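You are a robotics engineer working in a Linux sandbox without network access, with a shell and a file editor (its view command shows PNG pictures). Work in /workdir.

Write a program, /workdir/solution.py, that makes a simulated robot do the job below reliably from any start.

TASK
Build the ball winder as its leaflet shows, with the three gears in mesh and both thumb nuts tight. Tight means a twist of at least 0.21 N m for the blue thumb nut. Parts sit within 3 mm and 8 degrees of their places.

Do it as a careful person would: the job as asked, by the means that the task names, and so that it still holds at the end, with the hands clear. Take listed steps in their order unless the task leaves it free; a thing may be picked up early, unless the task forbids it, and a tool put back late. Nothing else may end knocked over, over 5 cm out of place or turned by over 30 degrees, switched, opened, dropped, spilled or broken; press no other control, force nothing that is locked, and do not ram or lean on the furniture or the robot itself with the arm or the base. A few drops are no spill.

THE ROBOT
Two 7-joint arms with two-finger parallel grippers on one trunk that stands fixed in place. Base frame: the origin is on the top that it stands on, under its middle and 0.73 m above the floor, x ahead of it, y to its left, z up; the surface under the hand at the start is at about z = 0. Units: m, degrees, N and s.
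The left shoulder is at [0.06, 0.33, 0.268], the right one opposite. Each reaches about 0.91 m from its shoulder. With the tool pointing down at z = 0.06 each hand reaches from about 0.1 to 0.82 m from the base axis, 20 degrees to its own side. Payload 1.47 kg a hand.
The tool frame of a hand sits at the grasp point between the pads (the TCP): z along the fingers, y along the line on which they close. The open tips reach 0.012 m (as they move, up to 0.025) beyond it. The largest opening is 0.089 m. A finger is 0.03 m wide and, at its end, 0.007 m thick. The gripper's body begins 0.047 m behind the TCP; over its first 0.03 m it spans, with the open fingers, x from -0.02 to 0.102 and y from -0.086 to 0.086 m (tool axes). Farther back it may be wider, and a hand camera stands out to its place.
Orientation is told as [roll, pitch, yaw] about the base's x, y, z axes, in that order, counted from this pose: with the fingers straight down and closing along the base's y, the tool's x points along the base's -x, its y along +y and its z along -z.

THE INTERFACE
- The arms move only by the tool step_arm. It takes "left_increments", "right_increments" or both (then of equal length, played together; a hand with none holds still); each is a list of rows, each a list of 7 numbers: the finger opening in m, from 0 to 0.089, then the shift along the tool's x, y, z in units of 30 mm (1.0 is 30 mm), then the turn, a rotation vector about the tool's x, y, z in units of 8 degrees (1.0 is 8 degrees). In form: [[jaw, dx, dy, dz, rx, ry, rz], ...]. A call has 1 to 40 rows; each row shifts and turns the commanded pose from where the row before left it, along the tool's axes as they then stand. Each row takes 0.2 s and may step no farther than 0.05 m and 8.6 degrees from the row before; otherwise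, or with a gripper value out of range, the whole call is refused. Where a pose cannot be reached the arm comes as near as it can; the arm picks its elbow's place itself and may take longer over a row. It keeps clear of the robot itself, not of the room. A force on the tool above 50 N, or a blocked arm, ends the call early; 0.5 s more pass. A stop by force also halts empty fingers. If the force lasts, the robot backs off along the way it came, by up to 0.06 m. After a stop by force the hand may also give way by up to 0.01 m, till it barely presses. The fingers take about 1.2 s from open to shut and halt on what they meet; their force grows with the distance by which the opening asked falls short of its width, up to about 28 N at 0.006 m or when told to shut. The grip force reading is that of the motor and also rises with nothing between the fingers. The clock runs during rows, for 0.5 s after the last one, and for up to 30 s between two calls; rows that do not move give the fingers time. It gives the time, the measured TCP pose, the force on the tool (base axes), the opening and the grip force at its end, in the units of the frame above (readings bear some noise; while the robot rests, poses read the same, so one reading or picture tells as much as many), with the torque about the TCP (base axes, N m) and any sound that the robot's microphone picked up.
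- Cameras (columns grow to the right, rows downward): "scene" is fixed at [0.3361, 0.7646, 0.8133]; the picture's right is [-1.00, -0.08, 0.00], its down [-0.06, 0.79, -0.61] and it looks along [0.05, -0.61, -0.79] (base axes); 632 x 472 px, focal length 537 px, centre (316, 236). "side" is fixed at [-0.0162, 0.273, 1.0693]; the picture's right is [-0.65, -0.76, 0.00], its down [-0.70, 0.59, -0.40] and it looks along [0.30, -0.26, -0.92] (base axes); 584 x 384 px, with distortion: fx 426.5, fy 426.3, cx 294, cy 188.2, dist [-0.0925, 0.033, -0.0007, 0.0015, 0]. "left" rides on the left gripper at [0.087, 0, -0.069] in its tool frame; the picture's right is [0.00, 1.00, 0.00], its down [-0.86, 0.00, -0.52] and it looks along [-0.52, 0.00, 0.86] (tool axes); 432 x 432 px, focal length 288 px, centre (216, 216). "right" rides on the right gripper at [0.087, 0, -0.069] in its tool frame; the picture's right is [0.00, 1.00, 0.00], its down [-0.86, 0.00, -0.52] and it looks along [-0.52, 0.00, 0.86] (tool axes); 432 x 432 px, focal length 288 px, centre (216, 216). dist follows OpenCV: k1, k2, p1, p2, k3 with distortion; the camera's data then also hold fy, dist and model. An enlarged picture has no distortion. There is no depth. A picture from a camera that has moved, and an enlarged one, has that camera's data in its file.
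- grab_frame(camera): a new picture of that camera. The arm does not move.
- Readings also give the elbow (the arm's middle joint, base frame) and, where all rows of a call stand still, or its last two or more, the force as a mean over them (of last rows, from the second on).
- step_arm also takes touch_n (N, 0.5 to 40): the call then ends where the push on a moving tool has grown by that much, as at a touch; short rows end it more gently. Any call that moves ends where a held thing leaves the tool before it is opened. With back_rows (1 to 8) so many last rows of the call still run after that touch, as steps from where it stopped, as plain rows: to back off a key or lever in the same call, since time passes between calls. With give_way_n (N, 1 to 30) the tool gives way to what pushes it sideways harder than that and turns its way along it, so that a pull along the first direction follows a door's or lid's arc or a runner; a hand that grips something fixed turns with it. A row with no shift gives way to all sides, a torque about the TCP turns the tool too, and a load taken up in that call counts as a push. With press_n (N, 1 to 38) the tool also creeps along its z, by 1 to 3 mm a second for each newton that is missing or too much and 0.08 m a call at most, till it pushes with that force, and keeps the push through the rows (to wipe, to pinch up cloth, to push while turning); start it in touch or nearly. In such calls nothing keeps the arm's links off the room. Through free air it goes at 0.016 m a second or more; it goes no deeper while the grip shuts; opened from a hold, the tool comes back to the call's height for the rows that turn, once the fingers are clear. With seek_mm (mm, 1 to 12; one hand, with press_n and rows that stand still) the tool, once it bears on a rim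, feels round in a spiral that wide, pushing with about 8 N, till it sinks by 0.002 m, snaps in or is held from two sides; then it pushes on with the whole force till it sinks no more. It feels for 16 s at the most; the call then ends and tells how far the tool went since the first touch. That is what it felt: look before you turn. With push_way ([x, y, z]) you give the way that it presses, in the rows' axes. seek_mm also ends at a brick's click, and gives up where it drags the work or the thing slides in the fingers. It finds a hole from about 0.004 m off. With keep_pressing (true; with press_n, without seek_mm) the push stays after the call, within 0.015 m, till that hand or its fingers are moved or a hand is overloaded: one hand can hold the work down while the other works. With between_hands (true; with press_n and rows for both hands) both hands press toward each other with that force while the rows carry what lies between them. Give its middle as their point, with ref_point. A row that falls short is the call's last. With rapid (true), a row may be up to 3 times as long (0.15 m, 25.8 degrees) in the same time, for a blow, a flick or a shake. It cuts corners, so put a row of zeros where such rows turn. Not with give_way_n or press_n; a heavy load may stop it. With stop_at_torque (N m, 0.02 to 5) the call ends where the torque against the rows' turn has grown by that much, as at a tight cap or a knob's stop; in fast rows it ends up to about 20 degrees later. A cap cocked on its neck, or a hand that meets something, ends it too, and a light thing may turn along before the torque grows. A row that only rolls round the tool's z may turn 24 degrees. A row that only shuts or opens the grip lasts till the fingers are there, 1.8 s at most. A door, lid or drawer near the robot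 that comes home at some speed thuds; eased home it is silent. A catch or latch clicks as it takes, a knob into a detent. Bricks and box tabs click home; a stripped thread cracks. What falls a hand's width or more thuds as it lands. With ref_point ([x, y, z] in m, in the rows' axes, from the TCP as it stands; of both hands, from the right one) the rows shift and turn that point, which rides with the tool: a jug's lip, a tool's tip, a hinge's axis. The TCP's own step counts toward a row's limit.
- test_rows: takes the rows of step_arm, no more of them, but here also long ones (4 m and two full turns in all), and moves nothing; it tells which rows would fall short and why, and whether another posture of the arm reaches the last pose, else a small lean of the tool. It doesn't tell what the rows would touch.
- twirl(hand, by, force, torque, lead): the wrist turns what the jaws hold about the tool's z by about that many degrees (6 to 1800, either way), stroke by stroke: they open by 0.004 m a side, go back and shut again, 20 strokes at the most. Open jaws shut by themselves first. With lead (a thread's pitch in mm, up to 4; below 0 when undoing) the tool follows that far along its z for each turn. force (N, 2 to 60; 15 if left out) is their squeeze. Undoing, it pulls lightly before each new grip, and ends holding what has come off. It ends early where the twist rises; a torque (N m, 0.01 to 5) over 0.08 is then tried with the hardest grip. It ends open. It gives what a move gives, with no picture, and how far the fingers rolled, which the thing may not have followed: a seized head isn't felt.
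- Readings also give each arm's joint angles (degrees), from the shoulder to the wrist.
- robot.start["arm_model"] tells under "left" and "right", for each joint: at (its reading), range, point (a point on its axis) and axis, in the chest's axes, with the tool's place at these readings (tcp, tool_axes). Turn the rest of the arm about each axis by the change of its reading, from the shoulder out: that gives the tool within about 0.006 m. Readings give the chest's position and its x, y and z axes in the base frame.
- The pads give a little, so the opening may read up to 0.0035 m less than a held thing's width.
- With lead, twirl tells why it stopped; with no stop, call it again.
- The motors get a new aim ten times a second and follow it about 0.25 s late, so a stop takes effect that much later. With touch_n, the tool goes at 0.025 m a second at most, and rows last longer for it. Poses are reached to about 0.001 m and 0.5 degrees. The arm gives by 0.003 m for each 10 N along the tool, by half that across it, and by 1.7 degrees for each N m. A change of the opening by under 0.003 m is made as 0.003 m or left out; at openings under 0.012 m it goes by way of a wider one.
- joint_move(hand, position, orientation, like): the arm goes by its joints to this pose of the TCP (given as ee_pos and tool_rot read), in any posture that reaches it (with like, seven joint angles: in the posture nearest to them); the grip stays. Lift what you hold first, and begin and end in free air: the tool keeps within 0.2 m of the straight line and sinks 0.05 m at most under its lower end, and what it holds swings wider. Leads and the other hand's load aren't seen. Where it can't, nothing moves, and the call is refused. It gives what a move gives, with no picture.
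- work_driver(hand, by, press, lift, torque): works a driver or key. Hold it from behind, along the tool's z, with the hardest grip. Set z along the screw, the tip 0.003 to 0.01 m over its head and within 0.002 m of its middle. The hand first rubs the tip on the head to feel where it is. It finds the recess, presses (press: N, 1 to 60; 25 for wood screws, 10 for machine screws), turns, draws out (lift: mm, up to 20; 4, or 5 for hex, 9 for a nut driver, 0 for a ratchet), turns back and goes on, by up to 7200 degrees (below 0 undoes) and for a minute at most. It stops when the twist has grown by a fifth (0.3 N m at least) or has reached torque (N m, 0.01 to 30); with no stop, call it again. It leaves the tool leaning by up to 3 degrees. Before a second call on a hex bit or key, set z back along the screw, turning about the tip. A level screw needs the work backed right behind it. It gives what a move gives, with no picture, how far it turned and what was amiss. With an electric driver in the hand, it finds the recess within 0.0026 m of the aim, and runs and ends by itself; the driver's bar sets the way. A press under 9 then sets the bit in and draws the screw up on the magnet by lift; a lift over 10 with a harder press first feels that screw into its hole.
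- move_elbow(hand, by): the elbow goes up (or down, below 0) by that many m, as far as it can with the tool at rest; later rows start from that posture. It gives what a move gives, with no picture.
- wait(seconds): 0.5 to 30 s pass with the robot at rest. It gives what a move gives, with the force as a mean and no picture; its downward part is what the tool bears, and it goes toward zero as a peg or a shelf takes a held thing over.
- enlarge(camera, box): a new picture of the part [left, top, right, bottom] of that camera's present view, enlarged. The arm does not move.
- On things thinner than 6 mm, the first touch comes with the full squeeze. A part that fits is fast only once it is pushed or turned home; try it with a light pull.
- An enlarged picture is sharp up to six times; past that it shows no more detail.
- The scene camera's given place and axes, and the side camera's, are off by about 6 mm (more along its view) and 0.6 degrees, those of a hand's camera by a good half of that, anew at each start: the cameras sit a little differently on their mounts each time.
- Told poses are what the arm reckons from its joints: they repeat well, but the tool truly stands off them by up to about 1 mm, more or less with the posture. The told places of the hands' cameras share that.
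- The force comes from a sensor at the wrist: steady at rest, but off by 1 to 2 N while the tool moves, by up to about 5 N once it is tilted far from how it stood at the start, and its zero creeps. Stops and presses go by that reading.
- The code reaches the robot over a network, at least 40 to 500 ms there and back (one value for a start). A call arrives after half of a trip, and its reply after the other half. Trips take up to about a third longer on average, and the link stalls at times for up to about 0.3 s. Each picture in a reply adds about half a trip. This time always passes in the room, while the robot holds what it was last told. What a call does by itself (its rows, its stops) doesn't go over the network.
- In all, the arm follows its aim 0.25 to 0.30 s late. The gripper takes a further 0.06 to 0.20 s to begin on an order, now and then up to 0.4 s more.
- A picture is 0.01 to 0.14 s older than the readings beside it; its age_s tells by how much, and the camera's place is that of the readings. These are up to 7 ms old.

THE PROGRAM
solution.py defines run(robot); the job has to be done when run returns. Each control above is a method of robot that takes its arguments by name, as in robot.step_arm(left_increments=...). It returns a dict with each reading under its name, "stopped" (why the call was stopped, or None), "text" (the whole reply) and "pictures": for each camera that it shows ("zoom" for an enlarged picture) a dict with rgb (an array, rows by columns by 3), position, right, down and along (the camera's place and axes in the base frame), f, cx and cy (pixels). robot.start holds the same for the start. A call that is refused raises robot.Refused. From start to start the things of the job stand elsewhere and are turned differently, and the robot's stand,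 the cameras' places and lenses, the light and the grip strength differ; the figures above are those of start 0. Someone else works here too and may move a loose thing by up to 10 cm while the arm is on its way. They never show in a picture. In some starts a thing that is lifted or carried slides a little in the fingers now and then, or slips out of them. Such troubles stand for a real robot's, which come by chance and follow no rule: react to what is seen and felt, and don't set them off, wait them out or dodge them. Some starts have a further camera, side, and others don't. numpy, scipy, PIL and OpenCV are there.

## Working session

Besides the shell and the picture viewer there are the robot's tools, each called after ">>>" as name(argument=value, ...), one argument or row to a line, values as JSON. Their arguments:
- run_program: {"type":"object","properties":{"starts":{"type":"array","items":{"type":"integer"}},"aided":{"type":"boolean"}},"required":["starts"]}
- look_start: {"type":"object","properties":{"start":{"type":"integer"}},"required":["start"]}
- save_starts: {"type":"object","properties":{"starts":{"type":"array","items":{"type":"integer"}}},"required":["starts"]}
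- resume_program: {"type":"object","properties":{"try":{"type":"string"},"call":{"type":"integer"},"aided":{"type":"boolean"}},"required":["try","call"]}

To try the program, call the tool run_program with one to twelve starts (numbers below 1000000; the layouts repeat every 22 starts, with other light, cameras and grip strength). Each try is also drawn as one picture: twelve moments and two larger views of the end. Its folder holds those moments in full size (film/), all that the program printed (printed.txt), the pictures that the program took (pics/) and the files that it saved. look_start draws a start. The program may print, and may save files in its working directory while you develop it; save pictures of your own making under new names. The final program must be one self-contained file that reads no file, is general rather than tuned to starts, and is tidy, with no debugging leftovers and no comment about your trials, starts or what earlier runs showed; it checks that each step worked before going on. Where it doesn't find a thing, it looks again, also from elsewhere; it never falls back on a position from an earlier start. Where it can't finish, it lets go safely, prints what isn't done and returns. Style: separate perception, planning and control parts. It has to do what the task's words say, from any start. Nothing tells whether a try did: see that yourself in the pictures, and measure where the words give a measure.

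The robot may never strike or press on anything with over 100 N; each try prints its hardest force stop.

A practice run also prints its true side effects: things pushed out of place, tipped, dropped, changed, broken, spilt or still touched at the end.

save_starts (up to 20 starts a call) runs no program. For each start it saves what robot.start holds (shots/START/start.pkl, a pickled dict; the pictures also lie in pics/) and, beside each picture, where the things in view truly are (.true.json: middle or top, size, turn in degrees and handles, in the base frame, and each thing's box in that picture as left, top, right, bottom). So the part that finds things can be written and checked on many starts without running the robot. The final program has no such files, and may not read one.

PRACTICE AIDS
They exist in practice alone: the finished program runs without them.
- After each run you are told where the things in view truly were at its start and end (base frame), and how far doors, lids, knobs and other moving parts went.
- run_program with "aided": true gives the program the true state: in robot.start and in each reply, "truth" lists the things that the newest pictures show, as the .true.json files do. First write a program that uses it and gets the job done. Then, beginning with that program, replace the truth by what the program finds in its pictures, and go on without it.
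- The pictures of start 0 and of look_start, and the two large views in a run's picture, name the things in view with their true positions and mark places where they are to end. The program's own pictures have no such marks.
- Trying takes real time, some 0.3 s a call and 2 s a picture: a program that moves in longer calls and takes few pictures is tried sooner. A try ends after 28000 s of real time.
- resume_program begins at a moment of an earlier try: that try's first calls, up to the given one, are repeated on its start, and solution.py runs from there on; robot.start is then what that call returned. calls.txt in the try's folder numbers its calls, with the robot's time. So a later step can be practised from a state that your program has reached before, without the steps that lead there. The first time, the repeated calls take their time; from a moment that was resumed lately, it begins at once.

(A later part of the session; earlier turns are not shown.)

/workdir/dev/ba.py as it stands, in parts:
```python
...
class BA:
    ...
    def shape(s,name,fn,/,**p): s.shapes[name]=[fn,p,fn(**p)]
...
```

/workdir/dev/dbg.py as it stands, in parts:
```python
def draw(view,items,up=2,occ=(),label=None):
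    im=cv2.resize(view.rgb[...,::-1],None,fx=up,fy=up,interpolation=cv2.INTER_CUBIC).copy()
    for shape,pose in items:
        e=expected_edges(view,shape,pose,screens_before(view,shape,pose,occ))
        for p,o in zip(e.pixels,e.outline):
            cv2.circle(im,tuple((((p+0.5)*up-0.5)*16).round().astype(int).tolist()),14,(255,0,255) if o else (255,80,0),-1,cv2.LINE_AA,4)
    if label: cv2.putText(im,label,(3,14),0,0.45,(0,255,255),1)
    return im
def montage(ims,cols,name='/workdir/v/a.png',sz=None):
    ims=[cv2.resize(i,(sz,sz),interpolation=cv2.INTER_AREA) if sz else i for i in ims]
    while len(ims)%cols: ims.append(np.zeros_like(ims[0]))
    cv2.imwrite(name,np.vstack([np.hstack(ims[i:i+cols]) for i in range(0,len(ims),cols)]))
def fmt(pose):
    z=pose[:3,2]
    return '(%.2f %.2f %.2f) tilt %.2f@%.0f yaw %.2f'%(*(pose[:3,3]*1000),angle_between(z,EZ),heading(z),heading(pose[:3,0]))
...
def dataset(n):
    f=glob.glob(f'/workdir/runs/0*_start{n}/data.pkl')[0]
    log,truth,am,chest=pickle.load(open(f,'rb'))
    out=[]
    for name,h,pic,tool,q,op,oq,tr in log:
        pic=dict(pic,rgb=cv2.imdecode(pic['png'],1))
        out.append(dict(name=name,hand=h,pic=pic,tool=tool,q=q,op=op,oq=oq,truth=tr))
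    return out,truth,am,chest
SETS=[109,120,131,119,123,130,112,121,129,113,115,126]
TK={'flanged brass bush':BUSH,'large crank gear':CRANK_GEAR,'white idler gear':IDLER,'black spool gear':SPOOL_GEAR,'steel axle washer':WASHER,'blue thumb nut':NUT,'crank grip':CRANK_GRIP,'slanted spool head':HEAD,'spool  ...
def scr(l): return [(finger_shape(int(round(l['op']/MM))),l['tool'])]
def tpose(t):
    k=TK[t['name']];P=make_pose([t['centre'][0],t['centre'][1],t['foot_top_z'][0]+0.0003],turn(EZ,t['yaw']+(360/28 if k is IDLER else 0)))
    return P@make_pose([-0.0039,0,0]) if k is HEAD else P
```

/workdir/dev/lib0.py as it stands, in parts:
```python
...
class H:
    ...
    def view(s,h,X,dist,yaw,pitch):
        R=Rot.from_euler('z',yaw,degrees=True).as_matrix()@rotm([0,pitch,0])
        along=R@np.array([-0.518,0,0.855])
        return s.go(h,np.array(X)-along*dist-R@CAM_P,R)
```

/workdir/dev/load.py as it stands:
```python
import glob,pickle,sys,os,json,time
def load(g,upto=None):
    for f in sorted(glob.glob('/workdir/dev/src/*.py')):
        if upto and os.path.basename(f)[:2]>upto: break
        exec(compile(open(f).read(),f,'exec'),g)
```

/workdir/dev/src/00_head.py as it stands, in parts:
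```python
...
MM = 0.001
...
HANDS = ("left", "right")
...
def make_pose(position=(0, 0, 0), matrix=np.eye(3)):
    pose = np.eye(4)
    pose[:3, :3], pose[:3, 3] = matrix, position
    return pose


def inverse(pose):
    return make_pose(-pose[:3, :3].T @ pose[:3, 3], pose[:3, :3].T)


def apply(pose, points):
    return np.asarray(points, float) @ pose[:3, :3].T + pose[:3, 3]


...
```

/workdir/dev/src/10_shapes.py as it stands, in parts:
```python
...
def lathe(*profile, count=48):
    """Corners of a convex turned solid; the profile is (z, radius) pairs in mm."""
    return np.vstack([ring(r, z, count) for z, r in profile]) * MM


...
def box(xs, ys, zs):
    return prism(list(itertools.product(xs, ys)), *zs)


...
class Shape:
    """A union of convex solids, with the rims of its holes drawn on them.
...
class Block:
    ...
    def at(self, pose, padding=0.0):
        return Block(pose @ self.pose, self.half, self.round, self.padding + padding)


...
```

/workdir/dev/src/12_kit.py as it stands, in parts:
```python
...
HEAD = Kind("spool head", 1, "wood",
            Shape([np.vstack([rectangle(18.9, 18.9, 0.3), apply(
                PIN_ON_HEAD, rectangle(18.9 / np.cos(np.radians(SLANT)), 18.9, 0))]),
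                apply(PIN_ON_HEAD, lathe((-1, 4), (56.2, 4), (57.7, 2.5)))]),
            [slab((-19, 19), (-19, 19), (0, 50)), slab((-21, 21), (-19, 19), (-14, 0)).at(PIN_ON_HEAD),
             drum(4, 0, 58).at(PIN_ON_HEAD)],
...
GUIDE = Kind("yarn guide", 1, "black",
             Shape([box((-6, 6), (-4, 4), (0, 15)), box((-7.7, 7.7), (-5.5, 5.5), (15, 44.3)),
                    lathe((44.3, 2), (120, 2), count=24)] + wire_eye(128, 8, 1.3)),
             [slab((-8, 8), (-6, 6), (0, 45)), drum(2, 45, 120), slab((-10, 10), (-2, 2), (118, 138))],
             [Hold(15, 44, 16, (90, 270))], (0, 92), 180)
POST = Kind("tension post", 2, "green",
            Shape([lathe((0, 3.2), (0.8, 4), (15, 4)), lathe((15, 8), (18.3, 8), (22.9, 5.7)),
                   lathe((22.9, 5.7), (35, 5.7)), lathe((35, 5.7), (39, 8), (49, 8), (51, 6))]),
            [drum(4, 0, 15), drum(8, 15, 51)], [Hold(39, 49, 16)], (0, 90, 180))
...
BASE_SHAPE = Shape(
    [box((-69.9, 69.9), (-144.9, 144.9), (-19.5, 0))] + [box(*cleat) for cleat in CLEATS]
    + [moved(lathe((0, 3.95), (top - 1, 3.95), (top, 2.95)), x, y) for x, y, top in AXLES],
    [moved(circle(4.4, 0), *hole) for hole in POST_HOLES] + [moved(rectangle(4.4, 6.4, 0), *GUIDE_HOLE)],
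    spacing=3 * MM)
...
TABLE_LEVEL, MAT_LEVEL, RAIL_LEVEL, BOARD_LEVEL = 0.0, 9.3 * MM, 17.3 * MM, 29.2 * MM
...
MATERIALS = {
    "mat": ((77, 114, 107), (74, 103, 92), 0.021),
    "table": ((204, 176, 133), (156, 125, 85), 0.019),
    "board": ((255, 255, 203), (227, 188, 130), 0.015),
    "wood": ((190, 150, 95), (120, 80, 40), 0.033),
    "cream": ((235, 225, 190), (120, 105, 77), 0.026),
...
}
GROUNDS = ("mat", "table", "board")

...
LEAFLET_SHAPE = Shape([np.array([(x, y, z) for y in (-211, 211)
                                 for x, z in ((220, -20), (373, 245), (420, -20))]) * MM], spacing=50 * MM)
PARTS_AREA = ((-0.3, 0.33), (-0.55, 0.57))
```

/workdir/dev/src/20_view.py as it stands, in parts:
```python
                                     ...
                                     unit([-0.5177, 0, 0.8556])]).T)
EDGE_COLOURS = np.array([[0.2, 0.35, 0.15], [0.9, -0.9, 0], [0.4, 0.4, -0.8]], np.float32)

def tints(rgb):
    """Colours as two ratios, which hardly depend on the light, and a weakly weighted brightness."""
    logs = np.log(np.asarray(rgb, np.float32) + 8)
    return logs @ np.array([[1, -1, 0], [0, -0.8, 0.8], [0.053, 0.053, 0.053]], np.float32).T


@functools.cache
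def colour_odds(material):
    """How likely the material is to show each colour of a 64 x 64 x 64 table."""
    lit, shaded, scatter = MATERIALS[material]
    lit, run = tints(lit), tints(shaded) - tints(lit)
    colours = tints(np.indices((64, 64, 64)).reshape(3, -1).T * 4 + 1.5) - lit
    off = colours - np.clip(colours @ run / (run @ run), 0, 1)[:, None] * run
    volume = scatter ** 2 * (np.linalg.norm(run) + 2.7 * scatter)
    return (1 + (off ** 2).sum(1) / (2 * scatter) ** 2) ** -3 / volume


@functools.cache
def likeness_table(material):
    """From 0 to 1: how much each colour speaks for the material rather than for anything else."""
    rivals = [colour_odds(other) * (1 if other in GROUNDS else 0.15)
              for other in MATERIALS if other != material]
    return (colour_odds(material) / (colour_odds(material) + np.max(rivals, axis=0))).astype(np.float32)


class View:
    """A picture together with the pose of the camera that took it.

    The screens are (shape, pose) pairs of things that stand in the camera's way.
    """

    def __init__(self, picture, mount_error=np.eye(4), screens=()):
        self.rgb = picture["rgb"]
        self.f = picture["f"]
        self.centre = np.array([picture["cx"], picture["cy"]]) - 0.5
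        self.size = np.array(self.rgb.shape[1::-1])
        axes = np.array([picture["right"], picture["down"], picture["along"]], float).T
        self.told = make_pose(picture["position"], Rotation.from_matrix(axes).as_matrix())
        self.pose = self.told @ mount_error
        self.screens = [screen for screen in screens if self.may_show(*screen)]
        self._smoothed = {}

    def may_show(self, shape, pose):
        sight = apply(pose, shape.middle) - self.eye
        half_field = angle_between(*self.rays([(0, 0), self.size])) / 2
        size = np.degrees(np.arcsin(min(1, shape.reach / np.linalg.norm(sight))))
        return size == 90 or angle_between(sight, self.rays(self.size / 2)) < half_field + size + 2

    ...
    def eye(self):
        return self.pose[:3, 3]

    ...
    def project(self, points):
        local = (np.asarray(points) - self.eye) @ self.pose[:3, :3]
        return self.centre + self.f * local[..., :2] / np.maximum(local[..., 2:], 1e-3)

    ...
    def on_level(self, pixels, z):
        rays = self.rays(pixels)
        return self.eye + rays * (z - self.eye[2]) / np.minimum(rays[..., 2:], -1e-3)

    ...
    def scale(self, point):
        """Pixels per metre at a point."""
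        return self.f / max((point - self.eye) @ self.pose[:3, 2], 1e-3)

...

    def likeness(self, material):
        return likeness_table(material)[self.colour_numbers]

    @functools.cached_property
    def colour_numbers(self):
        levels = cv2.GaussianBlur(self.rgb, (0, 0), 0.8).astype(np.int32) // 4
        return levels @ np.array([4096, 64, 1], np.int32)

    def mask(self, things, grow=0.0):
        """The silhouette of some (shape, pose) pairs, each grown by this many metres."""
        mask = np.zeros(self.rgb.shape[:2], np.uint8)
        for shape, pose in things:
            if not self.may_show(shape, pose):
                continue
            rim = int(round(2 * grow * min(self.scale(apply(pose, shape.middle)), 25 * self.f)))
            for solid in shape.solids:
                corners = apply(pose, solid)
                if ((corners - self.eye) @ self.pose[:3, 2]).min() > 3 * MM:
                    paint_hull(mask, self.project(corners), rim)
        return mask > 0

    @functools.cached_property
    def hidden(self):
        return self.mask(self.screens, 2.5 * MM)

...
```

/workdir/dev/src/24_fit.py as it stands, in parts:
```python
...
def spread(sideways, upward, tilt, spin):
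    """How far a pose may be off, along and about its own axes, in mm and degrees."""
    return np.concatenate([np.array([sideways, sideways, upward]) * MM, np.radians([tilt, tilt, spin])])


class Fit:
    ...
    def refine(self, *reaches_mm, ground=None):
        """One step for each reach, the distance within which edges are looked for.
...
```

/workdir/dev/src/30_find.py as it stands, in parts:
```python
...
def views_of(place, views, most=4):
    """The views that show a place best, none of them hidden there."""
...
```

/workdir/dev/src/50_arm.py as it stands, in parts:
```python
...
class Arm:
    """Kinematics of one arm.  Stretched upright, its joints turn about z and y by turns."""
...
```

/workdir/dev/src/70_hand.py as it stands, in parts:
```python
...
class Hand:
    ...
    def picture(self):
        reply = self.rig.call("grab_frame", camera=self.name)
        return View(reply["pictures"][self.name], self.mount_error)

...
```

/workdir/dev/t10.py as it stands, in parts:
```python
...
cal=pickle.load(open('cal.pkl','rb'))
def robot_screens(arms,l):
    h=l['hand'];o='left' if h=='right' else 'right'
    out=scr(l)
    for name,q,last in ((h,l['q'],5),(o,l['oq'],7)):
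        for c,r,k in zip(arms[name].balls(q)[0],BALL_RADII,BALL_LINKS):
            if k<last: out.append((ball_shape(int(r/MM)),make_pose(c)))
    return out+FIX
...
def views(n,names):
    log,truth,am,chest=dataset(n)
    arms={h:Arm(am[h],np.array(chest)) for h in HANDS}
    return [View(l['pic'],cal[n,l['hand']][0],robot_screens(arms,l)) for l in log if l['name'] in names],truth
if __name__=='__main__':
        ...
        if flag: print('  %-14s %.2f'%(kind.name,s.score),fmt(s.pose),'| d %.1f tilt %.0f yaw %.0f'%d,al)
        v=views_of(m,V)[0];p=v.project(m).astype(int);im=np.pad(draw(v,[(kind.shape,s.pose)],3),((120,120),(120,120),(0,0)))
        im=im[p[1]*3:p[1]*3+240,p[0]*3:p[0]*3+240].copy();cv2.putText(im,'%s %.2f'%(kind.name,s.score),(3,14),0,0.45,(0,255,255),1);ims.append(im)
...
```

View /workdir/v/a.png

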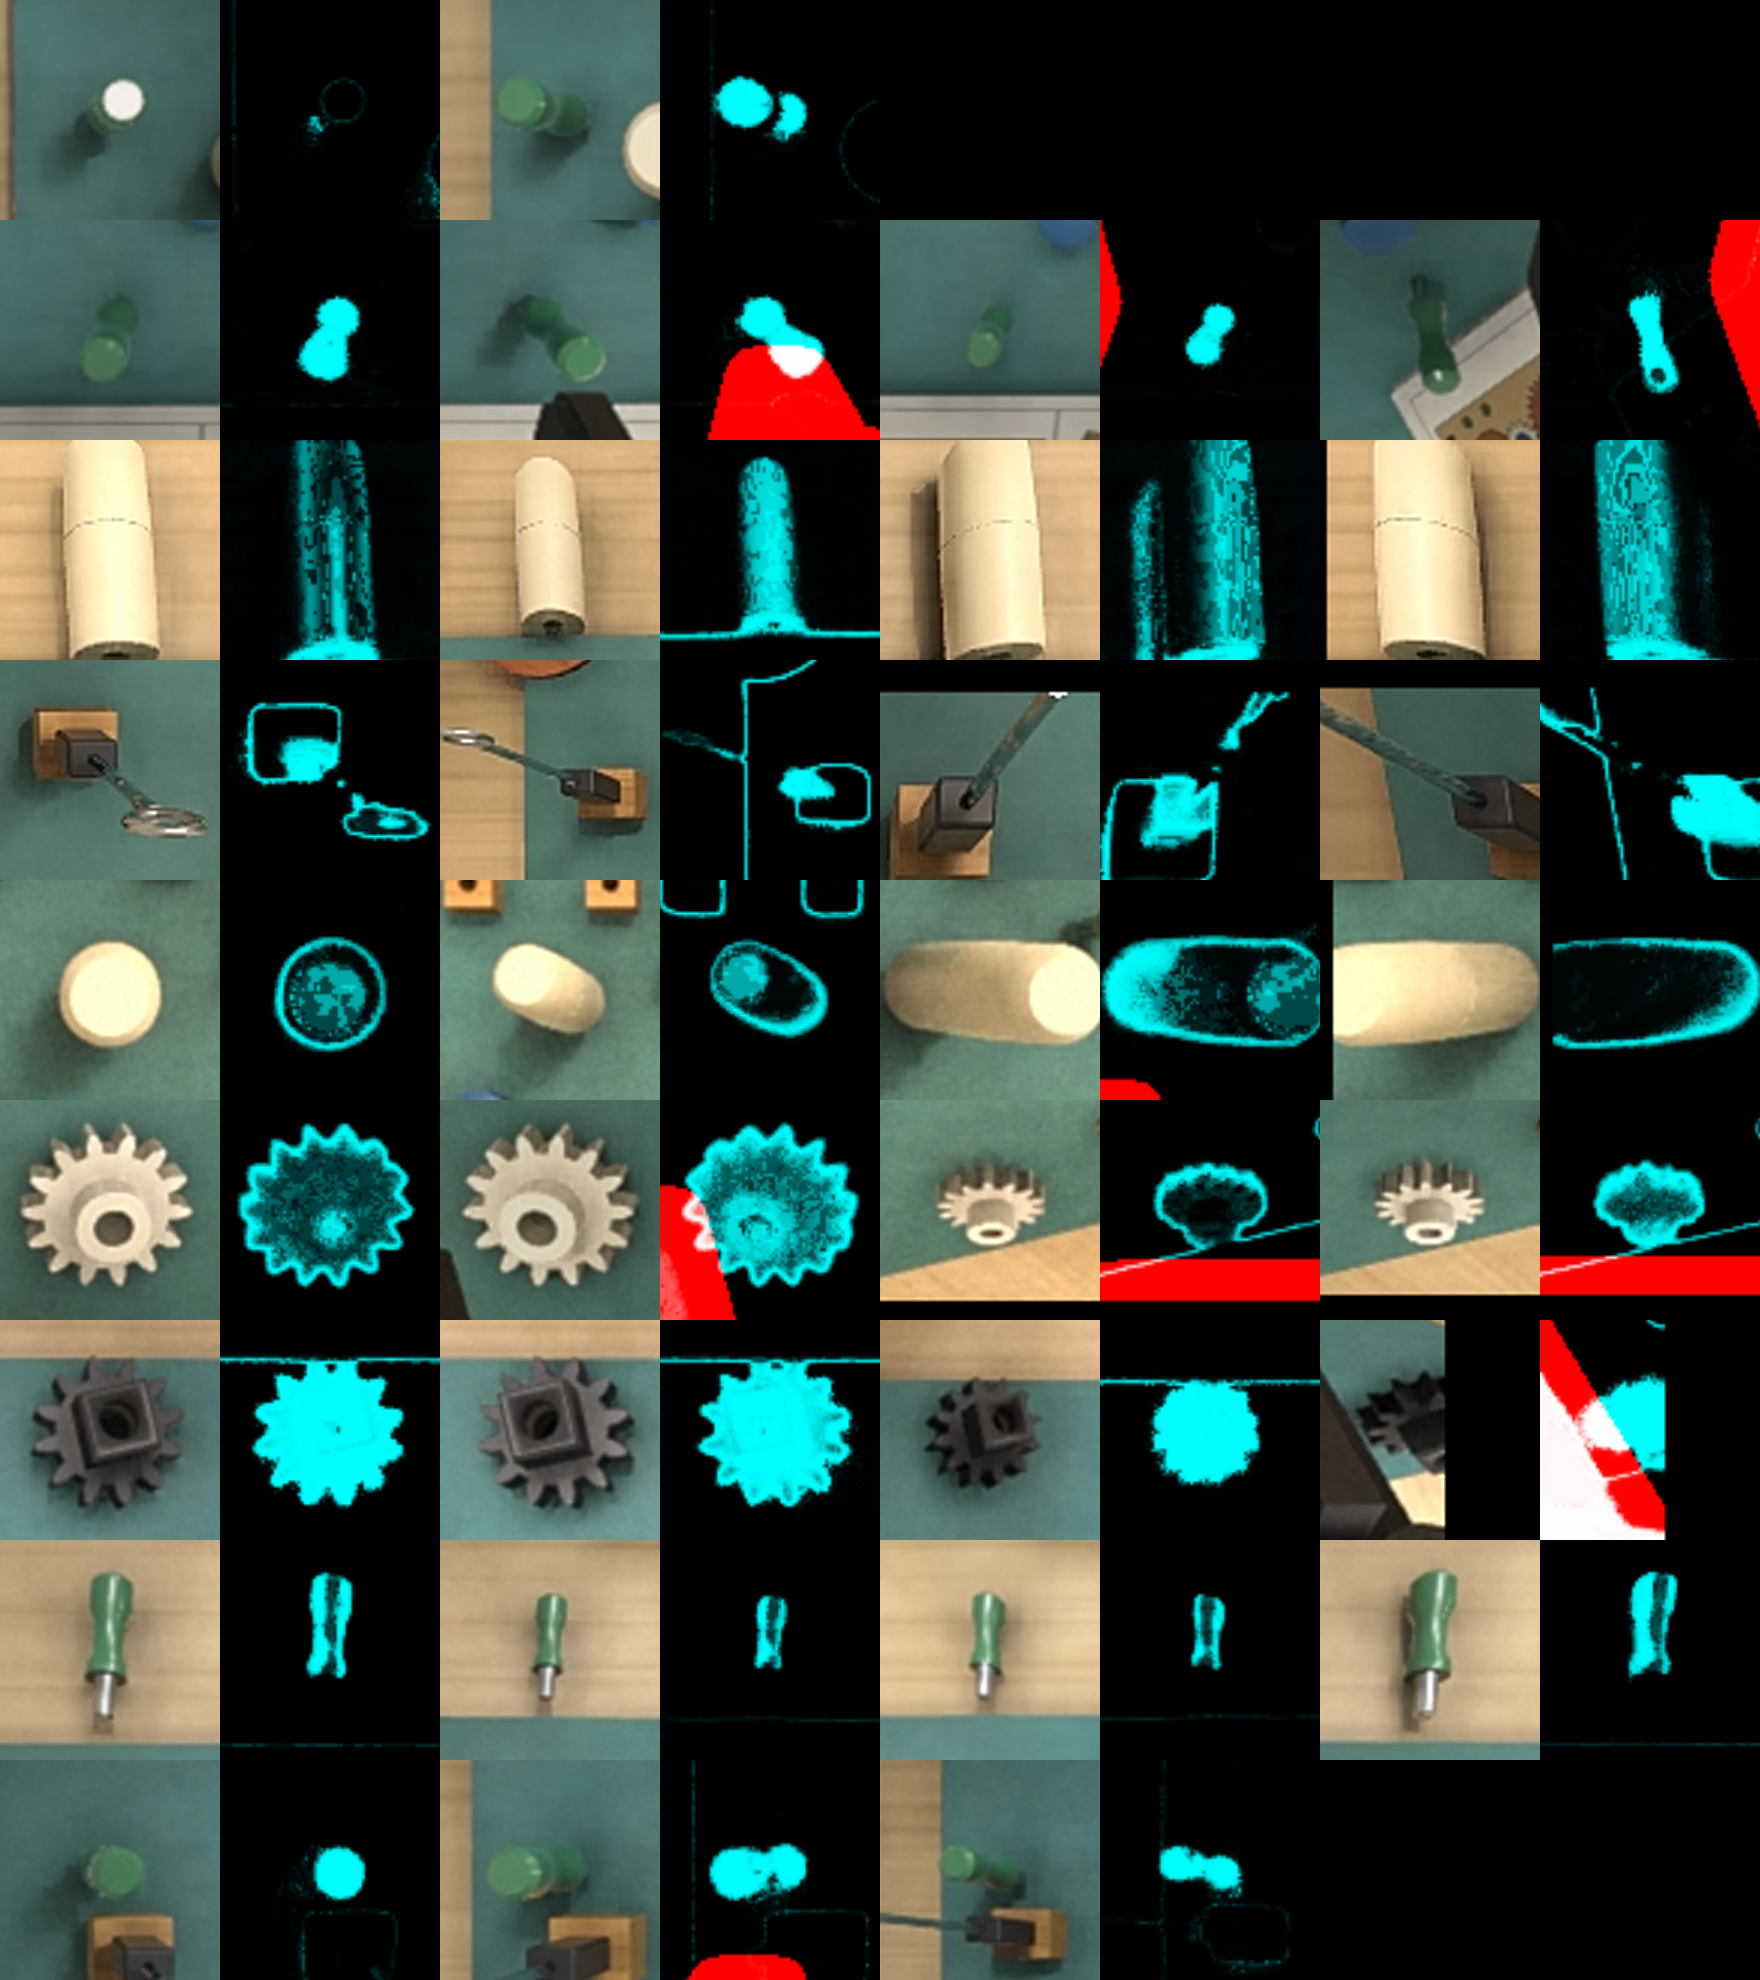

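```bash
cd /workdir/dev; cat > t13.py <<'EOF'
import sys; A=sys.argv[1:]; sys.argv=sys.argv[:1]; __name__='x'
exec(open('t10.py').read())
np.set_printoptions(precision=3)
MAT=Shape([box((-160,425),(-420,440),(-29,-20))],spacing=0.006)
for n in SETS:
    log,truth,am,chest=dataset(n)
    arms={h:Arm(am[h],np.array(chest)) for h in HANDS}
    B=cal[n,'right'][1]
    VV=[]
    for h in HANDS:
        V=[View(l['pic'],cal[n,l['hand']][0],robot_screens(arms,l)) for l in log if l['name'] in ('survey','first','base') and l['hand']==h]
        VV+=V
        T=[];U=[]
        for v in V:
            m=v.mask([(MAT,B)]);free=~v.hidden&~v.mask([(BASE_SHAPE,B),(LEAFLET_SHAPE,B)],0.005)
            T.append(np.median(tints(v.rgb[m&free]),0))
            tb=v.mask([(Shape([box((-300,400),(-580,580),(-30,-29))],spacing=1),B)])&~v.mask([(MAT,B)],0.005)&free
            if tb.sum()>3000: U.append(np.median(tints(v.rgb[tb]),0))
        print(n,h[0],'mat',np.mean(T,0),np.std(T,0),'table',np.mean(U,0),np.std(U,0),'diff',(np.mean(U,0)-np.mean(T,0))[:2])
    if n in SETS[:5]:
        f=Fit(MAT,B,VV,spread(15,1,.1,2),[(BASE_SHAPE,B),(LEAFLET_SHAPE,B)]).refine(20,15,10,8,5,3,2,1.5,1,1);print('    ',fmt(inverse(B)@f.pose),f.support)
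montage([draw(VV[i],[(MAT,B)],1) for i in (0,5,6,7,8,11,12,16,17,18,19,20)],4)
EOF
python3 t13.py
```

```text
109 l mat [nan nan nan] [nan nan nan] table [ 0.161 -0.239  0.831] [0.006 0.009 0.008] diff [nan nan]
109 r mat [-0.287 -0.097  0.76 ] [0.008 0.004 0.015] table [ 0.201 -0.272  0.822] [0.016 0.02  0.018] diff [ 0.489 -0.175]
     (-0.03 -10.86 -2.09) tilt 0.16@-30 yaw -0.04 0.8289249487614666
120 l mat [nan nan nan] [nan nan nan] table [ 0.119 -0.203  0.835] [0.004 0.008 0.004] diff [nan nan]
120 r mat [-0.36  -0.039  0.728] [0.011 0.004 0.018] table [ 0.148 -0.218  0.799] [0.007 0.017 0.018] diff [ 0.508 -0.179]
     (0.41 -10.31 -1.31) tilt 0.28@-16 yaw 0.01 0.7492050672459872
131 l mat [-0.32  -0.04   0.773] [0.005 0.002 0.009] table [ 0.16  -0.204  0.843] [0.007 0.007 0.009] diff [ 0.481 -0.165]
131 r mat [-0.327 -0.042  0.763] [0.01  0.004 0.017] table [ 0.165 -0.218  0.827] [0.014 0.018 0.02 ] diff [ 0.492 -0.176]
     (-0.04 -10.32 -1.65) tilt 0.24@-10 yaw 0.01 0.8173956077680211
119 l mat [nan nan nan] [nan nan nan] table [ 0.169 -0.231  0.843] [0.019 0.013 0.009] diff [nan nan]
119 r mat [nan nan nan] [nan nan nan] table [ 0.2   -0.268  0.8  ] [0.011 0.018 0.024] diff [nan nan]
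     (-0.49 -10.81 -1.38) tilt 0.17@-49 yaw 0.05 0.8284801097687217
123 l mat [nan nan nan] [nan nan nan] table [ 0.228 -0.247  0.829] [0.005 0.007 0.008] diff [nan nan]
123 r mat [-0.324 -0.086  0.769] [0.007 0.001 0.01 ] table [ 0.163 -0.265  0.824] [0.029 0.02  0.027] diff [ 0.487 -0.179]
     (-0.10 -10.46 -1.59) tilt 0.22@-19 yaw 0.00 0.8371017034114745
130 l mat [-0.327 -0.044  0.763] [0.005 0.002 0.012] table [ 0.156 -0.209  0.835] [0.008 0.009 0.011] diff [ 0.483 -0.165]
130 r mat [-0.351 -0.057  0.754] [0.005 0.002 0.012] table [ 0.144 -0.233  0.81 ] [0.014 0.018 0.027] diff [ 0.495 -0.176]
112 l mat [nan nan nan] [nan nan nan] table [ 0.137 -0.192  0.838] [0.006 0.009 0.009] diff [nan nan]
112 r mat [nan nan nan] [nan nan nan] table [ 0.146 -0.223  0.798] [0.011 0.02  0.019] diff [nan nan]
121 l mat [-0.354 -0.072  0.755] [0.005 0.002 0.004] table [ 0.128 -0.232  0.832] [0.007 0.007 0.005] diff [ 0.482 -0.161]
121 r mat [-0.277 -0.103  0.741] [0.006 0.002 0.013] table [ 0.22  -0.281  0.794] [0.016 0.024 0.028] diff [ 0.496 -0.179]
129 l mat [nan nan nan] [nan nan nan] table [ 0.188 -0.264  0.823] [0.006 0.009 0.007] diff [nan nan]
129 r mat [-0.279 -0.113  0.765] [0.006 0.001 0.013] table [ 0.208 -0.294  0.821] [0.029 0.02  0.023] diff [ 0.488 -0.18 ]
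113 l mat [-0.356 -0.06   0.748] [0.004 0.001 0.009] table [ 0.137 -0.225  0.824] [0.007 0.011 0.007] diff [ 0.493 -0.166]
113 r mat [-0.332 -0.089  0.738] [0.005 0.001 0.012] table [ 0.176 -0.272  0.789] [0.013 0.021 0.026] diff [ 0.508 -0.183]
115 l mat [-0.319 -0.034  0.762] [0.005 0.002 0.01 ] table [ 0.17  -0.201  0.827] [0.01  0.011 0.009] diff [ 0.489 -0.167]
115 r mat [-0.313 -0.033  0.766] [0.006 0.001 0.006] table [ 0.186 -0.213  0.814] [0.012 0.02  0.02 ] diff [ 0.499 -0.181]
126 l mat [-0.351 -0.043  0.777] [0.005 0.002 0.008] table [ 0.111 -0.206  0.856] [0.023 0.007 0.007] diff [ 0.462 -0.163]
126 r mat [-0.35  -0.054  0.751] [0.007 0.002 0.019] table [ 0.148 -0.232  0.821] [0.008 0.019 0.022] diff [ 0.498 -0.178]
numpy/_core/fromnumeric.py:3860: RuntimeWarning: Mean of empty slice.
  return _methods._mean(a, axis=axis, dtype=dtype,
numpy/_core/_methods.py:136: RuntimeWarning: invalid value encountered in divide
  ret = um.true_divide(
```

View /workdir/v/a.png

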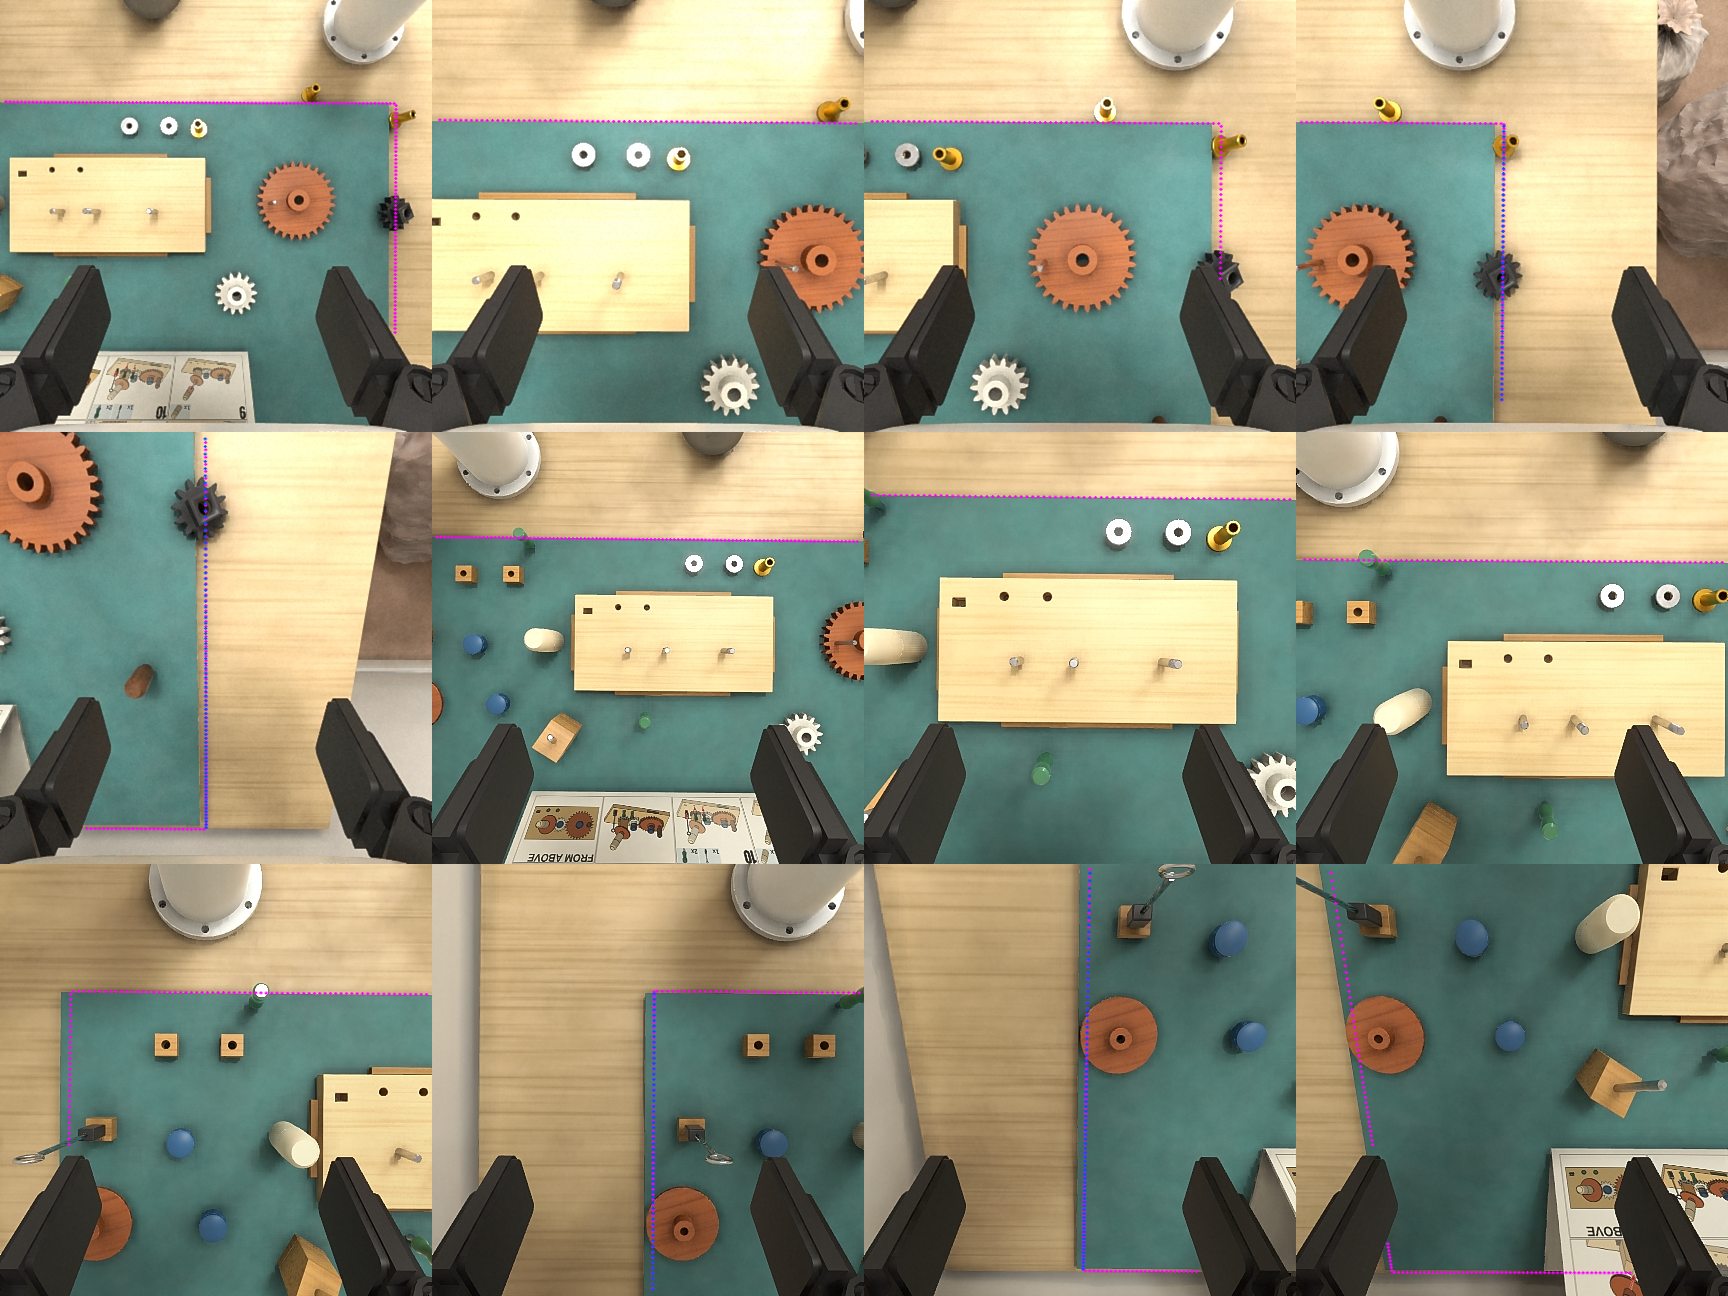

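```bash
cd /workdir/dev; python3 - <<'EOF'
p='src/20_view.py';s=open(p).read()
a=s.index("@functools.cache\ndef likeness_table");b=s.index("    def may_show")
s=s[:a]+'''@functools.cache
def likeness_table(material):
    """From 0 to 1: how much each colour speaks for the material, before each of the BACKDROPS."""
    own = colour_odds(material) + 0.04 * colour_odds("steel") * (material in GLOSSY)
    others = np.max([colour_odds(m) for m in MATERIALS if m != material and m not in BACKDROPS[-1]], axis=0)
    rivals = [0.12 * others + sum(colour_odds(m) for m in grounds if m != material) for grounds in BACKDROPS]
    return np.array([own / (own + rival) for rival in rivals], np.float32)


@dataclass
class Optics:
    """How one camera differs from its data sheet, and the base's pose once that is known."""
    mount_error: np.ndarray = field(default_factory=lambda: np.eye(4))
    gains: np.ndarray = field(default_factory=lambda: np.ones(3))
    base: np.ndarray = None

    def balance_on_mat(self, views):
        """Set the colour gains so that the mat shows its usual tint."""
        pixels = np.vstack([view.rgb[(view.backdrop == 0) & ~view.hidden][::7] for view in views])
        gains = np.exp(np.linalg.solve(TINTS, (tints(MATERIALS["mat"][0]) - np.median(tints(pixels), 0)) * [1, 1, 0]))
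        self.gains = gains


class View:
    """A picture together with the pose of the camera that took it.

    The screens are (shape, pose) pairs of things that stand in the camera's way.
    """

    def __init__(self, picture, optics, screens=()):
        self.picture, self.optics = picture, optics
        self.rgb = picture["rgb"]
        self.f = picture["f"]
        self.centre = np.array([picture["cx"], picture["cy"]]) - 0.5
        self.size = np.array(self.rgb.shape[1::-1])
        axes = np.array([picture["right"], picture["down"], picture["along"]], float).T
        self.told = make_pose(picture["position"], Rotation.from_matrix(axes).as_matrix())
        self.pose = self.told @ optics.mount_error
        self.screens = [screen for screen in screens if self.may_show(*screen)]
        self._smoothed = {}

    def renewed(self):
        """The same picture under the camera's latest calibration."""
        return View(self.picture, self.optics, self.screens)

'''+s[b:]
s=s.replace('''    logs = np.log(np.asarray(rgb, np.float32) + 8)
    return logs @ np.array([[1, -1, 0], [0, -0.8, 0.8], [0.053, 0.053, 0.053]], np.float32).T
''','''    return np.log(np.asarray(rgb, np.float32) + 8) @ TINTS.T
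''')
s=s.replace("EDGE_COLOURS = ","TINTS = np.array([[1, -1, 0], [0, -0.8, 0.8], [0.053, 0.053, 0.053]], np.float32)\nEDGE_COLOURS = ",1)
a=s.index("    def likeness(self");b=s.index("    def mask(")
s=s[:a]+'''    def likeness(self, material):
        return likeness_table(material)[self.backdrop, self.colour_numbers]

    @functools.cached_property
    def balanced(self):
        return np.minimum((cv2.GaussianBlur(self.rgb, (0, 0), 0.8) + 8.0) * self.optics.gains - 8, 255)

    @functools.cached_property
    def colour_numbers(self):
        return np.maximum(self.balanced, 0).astype(np.int32) // 4 @ np.array([4096, 64, 1], np.int32)

    @functools.cached_property
    def backdrop(self):
        """For each pixel, which of the BACKDROPS it shows where no part stands."""
        labels = np.full(self.rgb.shape[:2], len(BACKDROPS) - 1, np.uint8)
        if self.optics.base is not None:
            pixels = np.indices(labels.shape)[::-1].transpose(1, 2, 0)
            spots = apply(inverse(self.optics.base), self.on_level(pixels, MAT_LEVEL))
            off_mat = np.max(np.abs(spots[..., :2] - np.mean(MAT_AREA, 1)) - np.ptp(MAT_AREA, 1) / 2, -1)
            labels[off_mat < -2 * MM], labels[off_mat > 6 * MM] = 0, 1
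            labels[self.mask([(BASE_SHAPE, self.optics.base)], MM)] = len(BACKDROPS) - 1
        return labels

'''+s[b:]
open(p,'w').write(s)
p='src/12_kit.py';s=open(p).read()
s=s.replace('GROUNDS = ("mat", "table", "board")','GLOSSY = ("brass", "green", "blue", "black")\nBACKDROPS = (("mat",), ("table",), ("mat", "table", "board"))')
s=s.replace("PARTS_AREA =","MAT_AREA = ((-0.16, 0.425), (-0.43, 0.43))\nPARTS_AREA =")
open(p,'w').write(s)
p='t10.py';s=open(p).read()
s=s.replace("""    return [View(l['pic'],cal[n,l['hand']][0],robot_screens(arms,l)) for l in log if l['name'] in names],truth""","""    O={h:Optics(cal[n,h][0],base=cal[n,h][1]) for h in HANDS}
    for h in HANDS: O[h].balance_on_mat([View(l['pic'],O[h],scr(l)) for l in log if l['hand']==h and l['name'] in('first','base')])
    V=[]
    for l in log:
        if l['name'] in names or ('close' in names and isinstance(l['name'],int)):
            V.append(View(l['pic'],O[l['hand']],robot_screens(arms,l)));V[-1].name=l['name']
    return V,truth""")
s=s.replace("v=views_of(m,V)[0]","v=(views_of(m,V)+V)[0]").replace("p=v.project(m).astype(int)","p=np.clip(v.project(m).astype(int),0,430)")
open(p,'w').write(s)
EOF
cat > t14.py <<'EOF'
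import sys; A=sys.argv[1:]; sys.argv=sys.argv[:1]; __name__='x'
exec(open('t10.py').read())
from collections import defaultdict
C=defaultdict(list);rng=np.random.default_rng(0)
def add(k,px,n=150):
    if len(px)>5: C[k].append(px[rng.integers(0,len(px),n)])
GB=Shape([box((-7.7, 7.7), (-5.5, 5.5), (15, 44.3))]);PB=Shape(POST.shape.solids[1:]);HB=Shape(HEAD.shape.solids[:1])
for n in SETS:
    V,truth=views(n,('survey','first','base','close'));B=cal[n,'right'][1]
    parts=[(TK[t['name']],tpose(t)) for t in truth if t['tilt']<2]
    allp=[(Shape([lathe((-50,60),(60,60))],spacing=1),make_pose(t['centre'])) for t in truth]
    fixed=[(BASE_SHAPE,B),(LEAFLET_SHAPE,B)]
    for v in V:
        for k,P in parts:
            sh={GUIDE:GB,POST:PB,HEAD:HB}.get(k,k.shape)
            if not v.may_show(sh,P): continue
            r=int(2*1.6*MM*v.scale(P[:3,3]))|1
            m=cv2.erode(v.mask([(sh,P)]).astype(np.uint8),np.ones((r+2,r+2)))>0
            add(k.colour,v.balanced[m&~v.hidden&~v.mask(fixed+[(a.shape,b) for a,b in parts if b is not P])])
        if not isinstance(v.name,int):
            free=~v.hidden&~v.mask(fixed+[(a.shape,b) for a,b in parts],0.002)
            sp=apply(inverse(B),v.on_level(np.indices((432,432))[::-1].transpose(1,2,0),0))
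            free&=(sp[...,0]>-0.25)&(sp[...,0]<0.25)&(abs(sp[...,1])<0.55)
            add('mat',v.balanced[free&(v.backdrop==0)],400);add('table',v.balanced[free&(v.backdrop==1)],400)
            add('board',v.balanced[~v.hidden&v.mask([(Shape([box((-60,60),(-135,135),(-1,0))],spacing=1),B)])&~v.mask([(a.shape,b) for a,b in parts],0.002)])
C={k:np.vstack(v) for k,v in C.items()}
pickle.dump(C,open('col.pkl','wb'))
EOF
python3 t14.py
cat > t15.py <<'EOF'
from load import *; load(globals()); exec(open('dbg.py').read())
C=pickle.load(open('col.pkl','rb'))
ims=[]
for k,px in C.items():
    T=tints(px);im=np.zeros((300,600,3),np.uint8)
    def P(t): return np.stack([(t[...,0]+0.6)*200,(0.2-t[...,1])*250],-1).astype(int),np.stack([300+(t[...,2]-0.4)*550,(0.2-t[...,1])*250],-1).astype(int)
    for p in P(T):
        H=np.zeros((300,600));ok=(p[:,0]>=0)&(p[:,0]<600)&(p[:,1]>=0)&(p[:,1]<300);np.add.at(H,(p[ok,1],p[ok,0]),1)
        im[...,1]=np.maximum(im[...,1],np.log1p(H*30000/len(T))/np.log(100)*255).clip(0,255)
    for m in MATERIALS:
        a,b=P(tints(MATERIALS[m][0])),P(tints(MATERIALS[m][1]))
        for i in (0,1): cv2.line(im,tuple(a[i].tolist()),tuple(b[i].tolist()),(255,0,255) if m==k else (120,60,0),1)
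    cv2.putText(im,k,(3,14),0,0.5,(0,255,255),1);ims.append(im)
    o=np.argsort(T[:,2]);print(k,[np.median(px[o[int(a*len(o)):int((a+.06)*len(o))]],0).round().astype(int).tolist() for a in (0.02,0.2,0.47,0.75,0.92)])
montage(ims,3)
EOF
python3 t15.py
```

```text
brass [[58, 42, 3], [91, 68, 12], [123, 90, 21], [159, 120, 38], [217, 184, 84]]
red [[60, 33, 16], [127, 74, 44], [158, 94, 59], [185, 113, 72], [207, 133, 90]]
steel [[64, 59, 50], [144, 142, 135], [190, 190, 184], [233, 250, 255], [251, 255, 255]]
wood [[78, 58, 30], [104, 78, 43], [135, 101, 56], [166, 125, 71], [199, 152, 88]]
cream [[81, 78, 60], [112, 106, 82], [147, 140, 110], [200, 190, 155], [246, 245, 208]]
black [[15, 17, 14], [31, 30, 26], [46, 46, 42], [61, 61, 58], [84, 83, 78]]
green [[30, 56, 37], [44, 73, 50], [59, 95, 67], [81, 127, 92], [108, 161, 119]]
mat [[58, 87, 81], [74, 110, 104], [85, 127, 120], [95, 142, 134], [106, 156, 148]]
table [[138, 116, 82], [181, 156, 114], [209, 184, 139], [234, 210, 162], [247, 234, 184]]
board [[177, 152, 106], [219, 194, 141], [236, 217, 161], [246, 236, 178], [248, 254, 195]]
brown [[36, 27, 18], [54, 39, 26], [70, 51, 34], [95, 68, 47], [132, 96, 71]]
blue [[24, 42, 53], [44, 71, 93], [62, 97, 129], [76, 117, 154], [103, 138, 172]]
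white [[70, 71, 60], [117, 114, 99], [180, 176, 158], [219, 217, 198], [245, 247, 230]]
```

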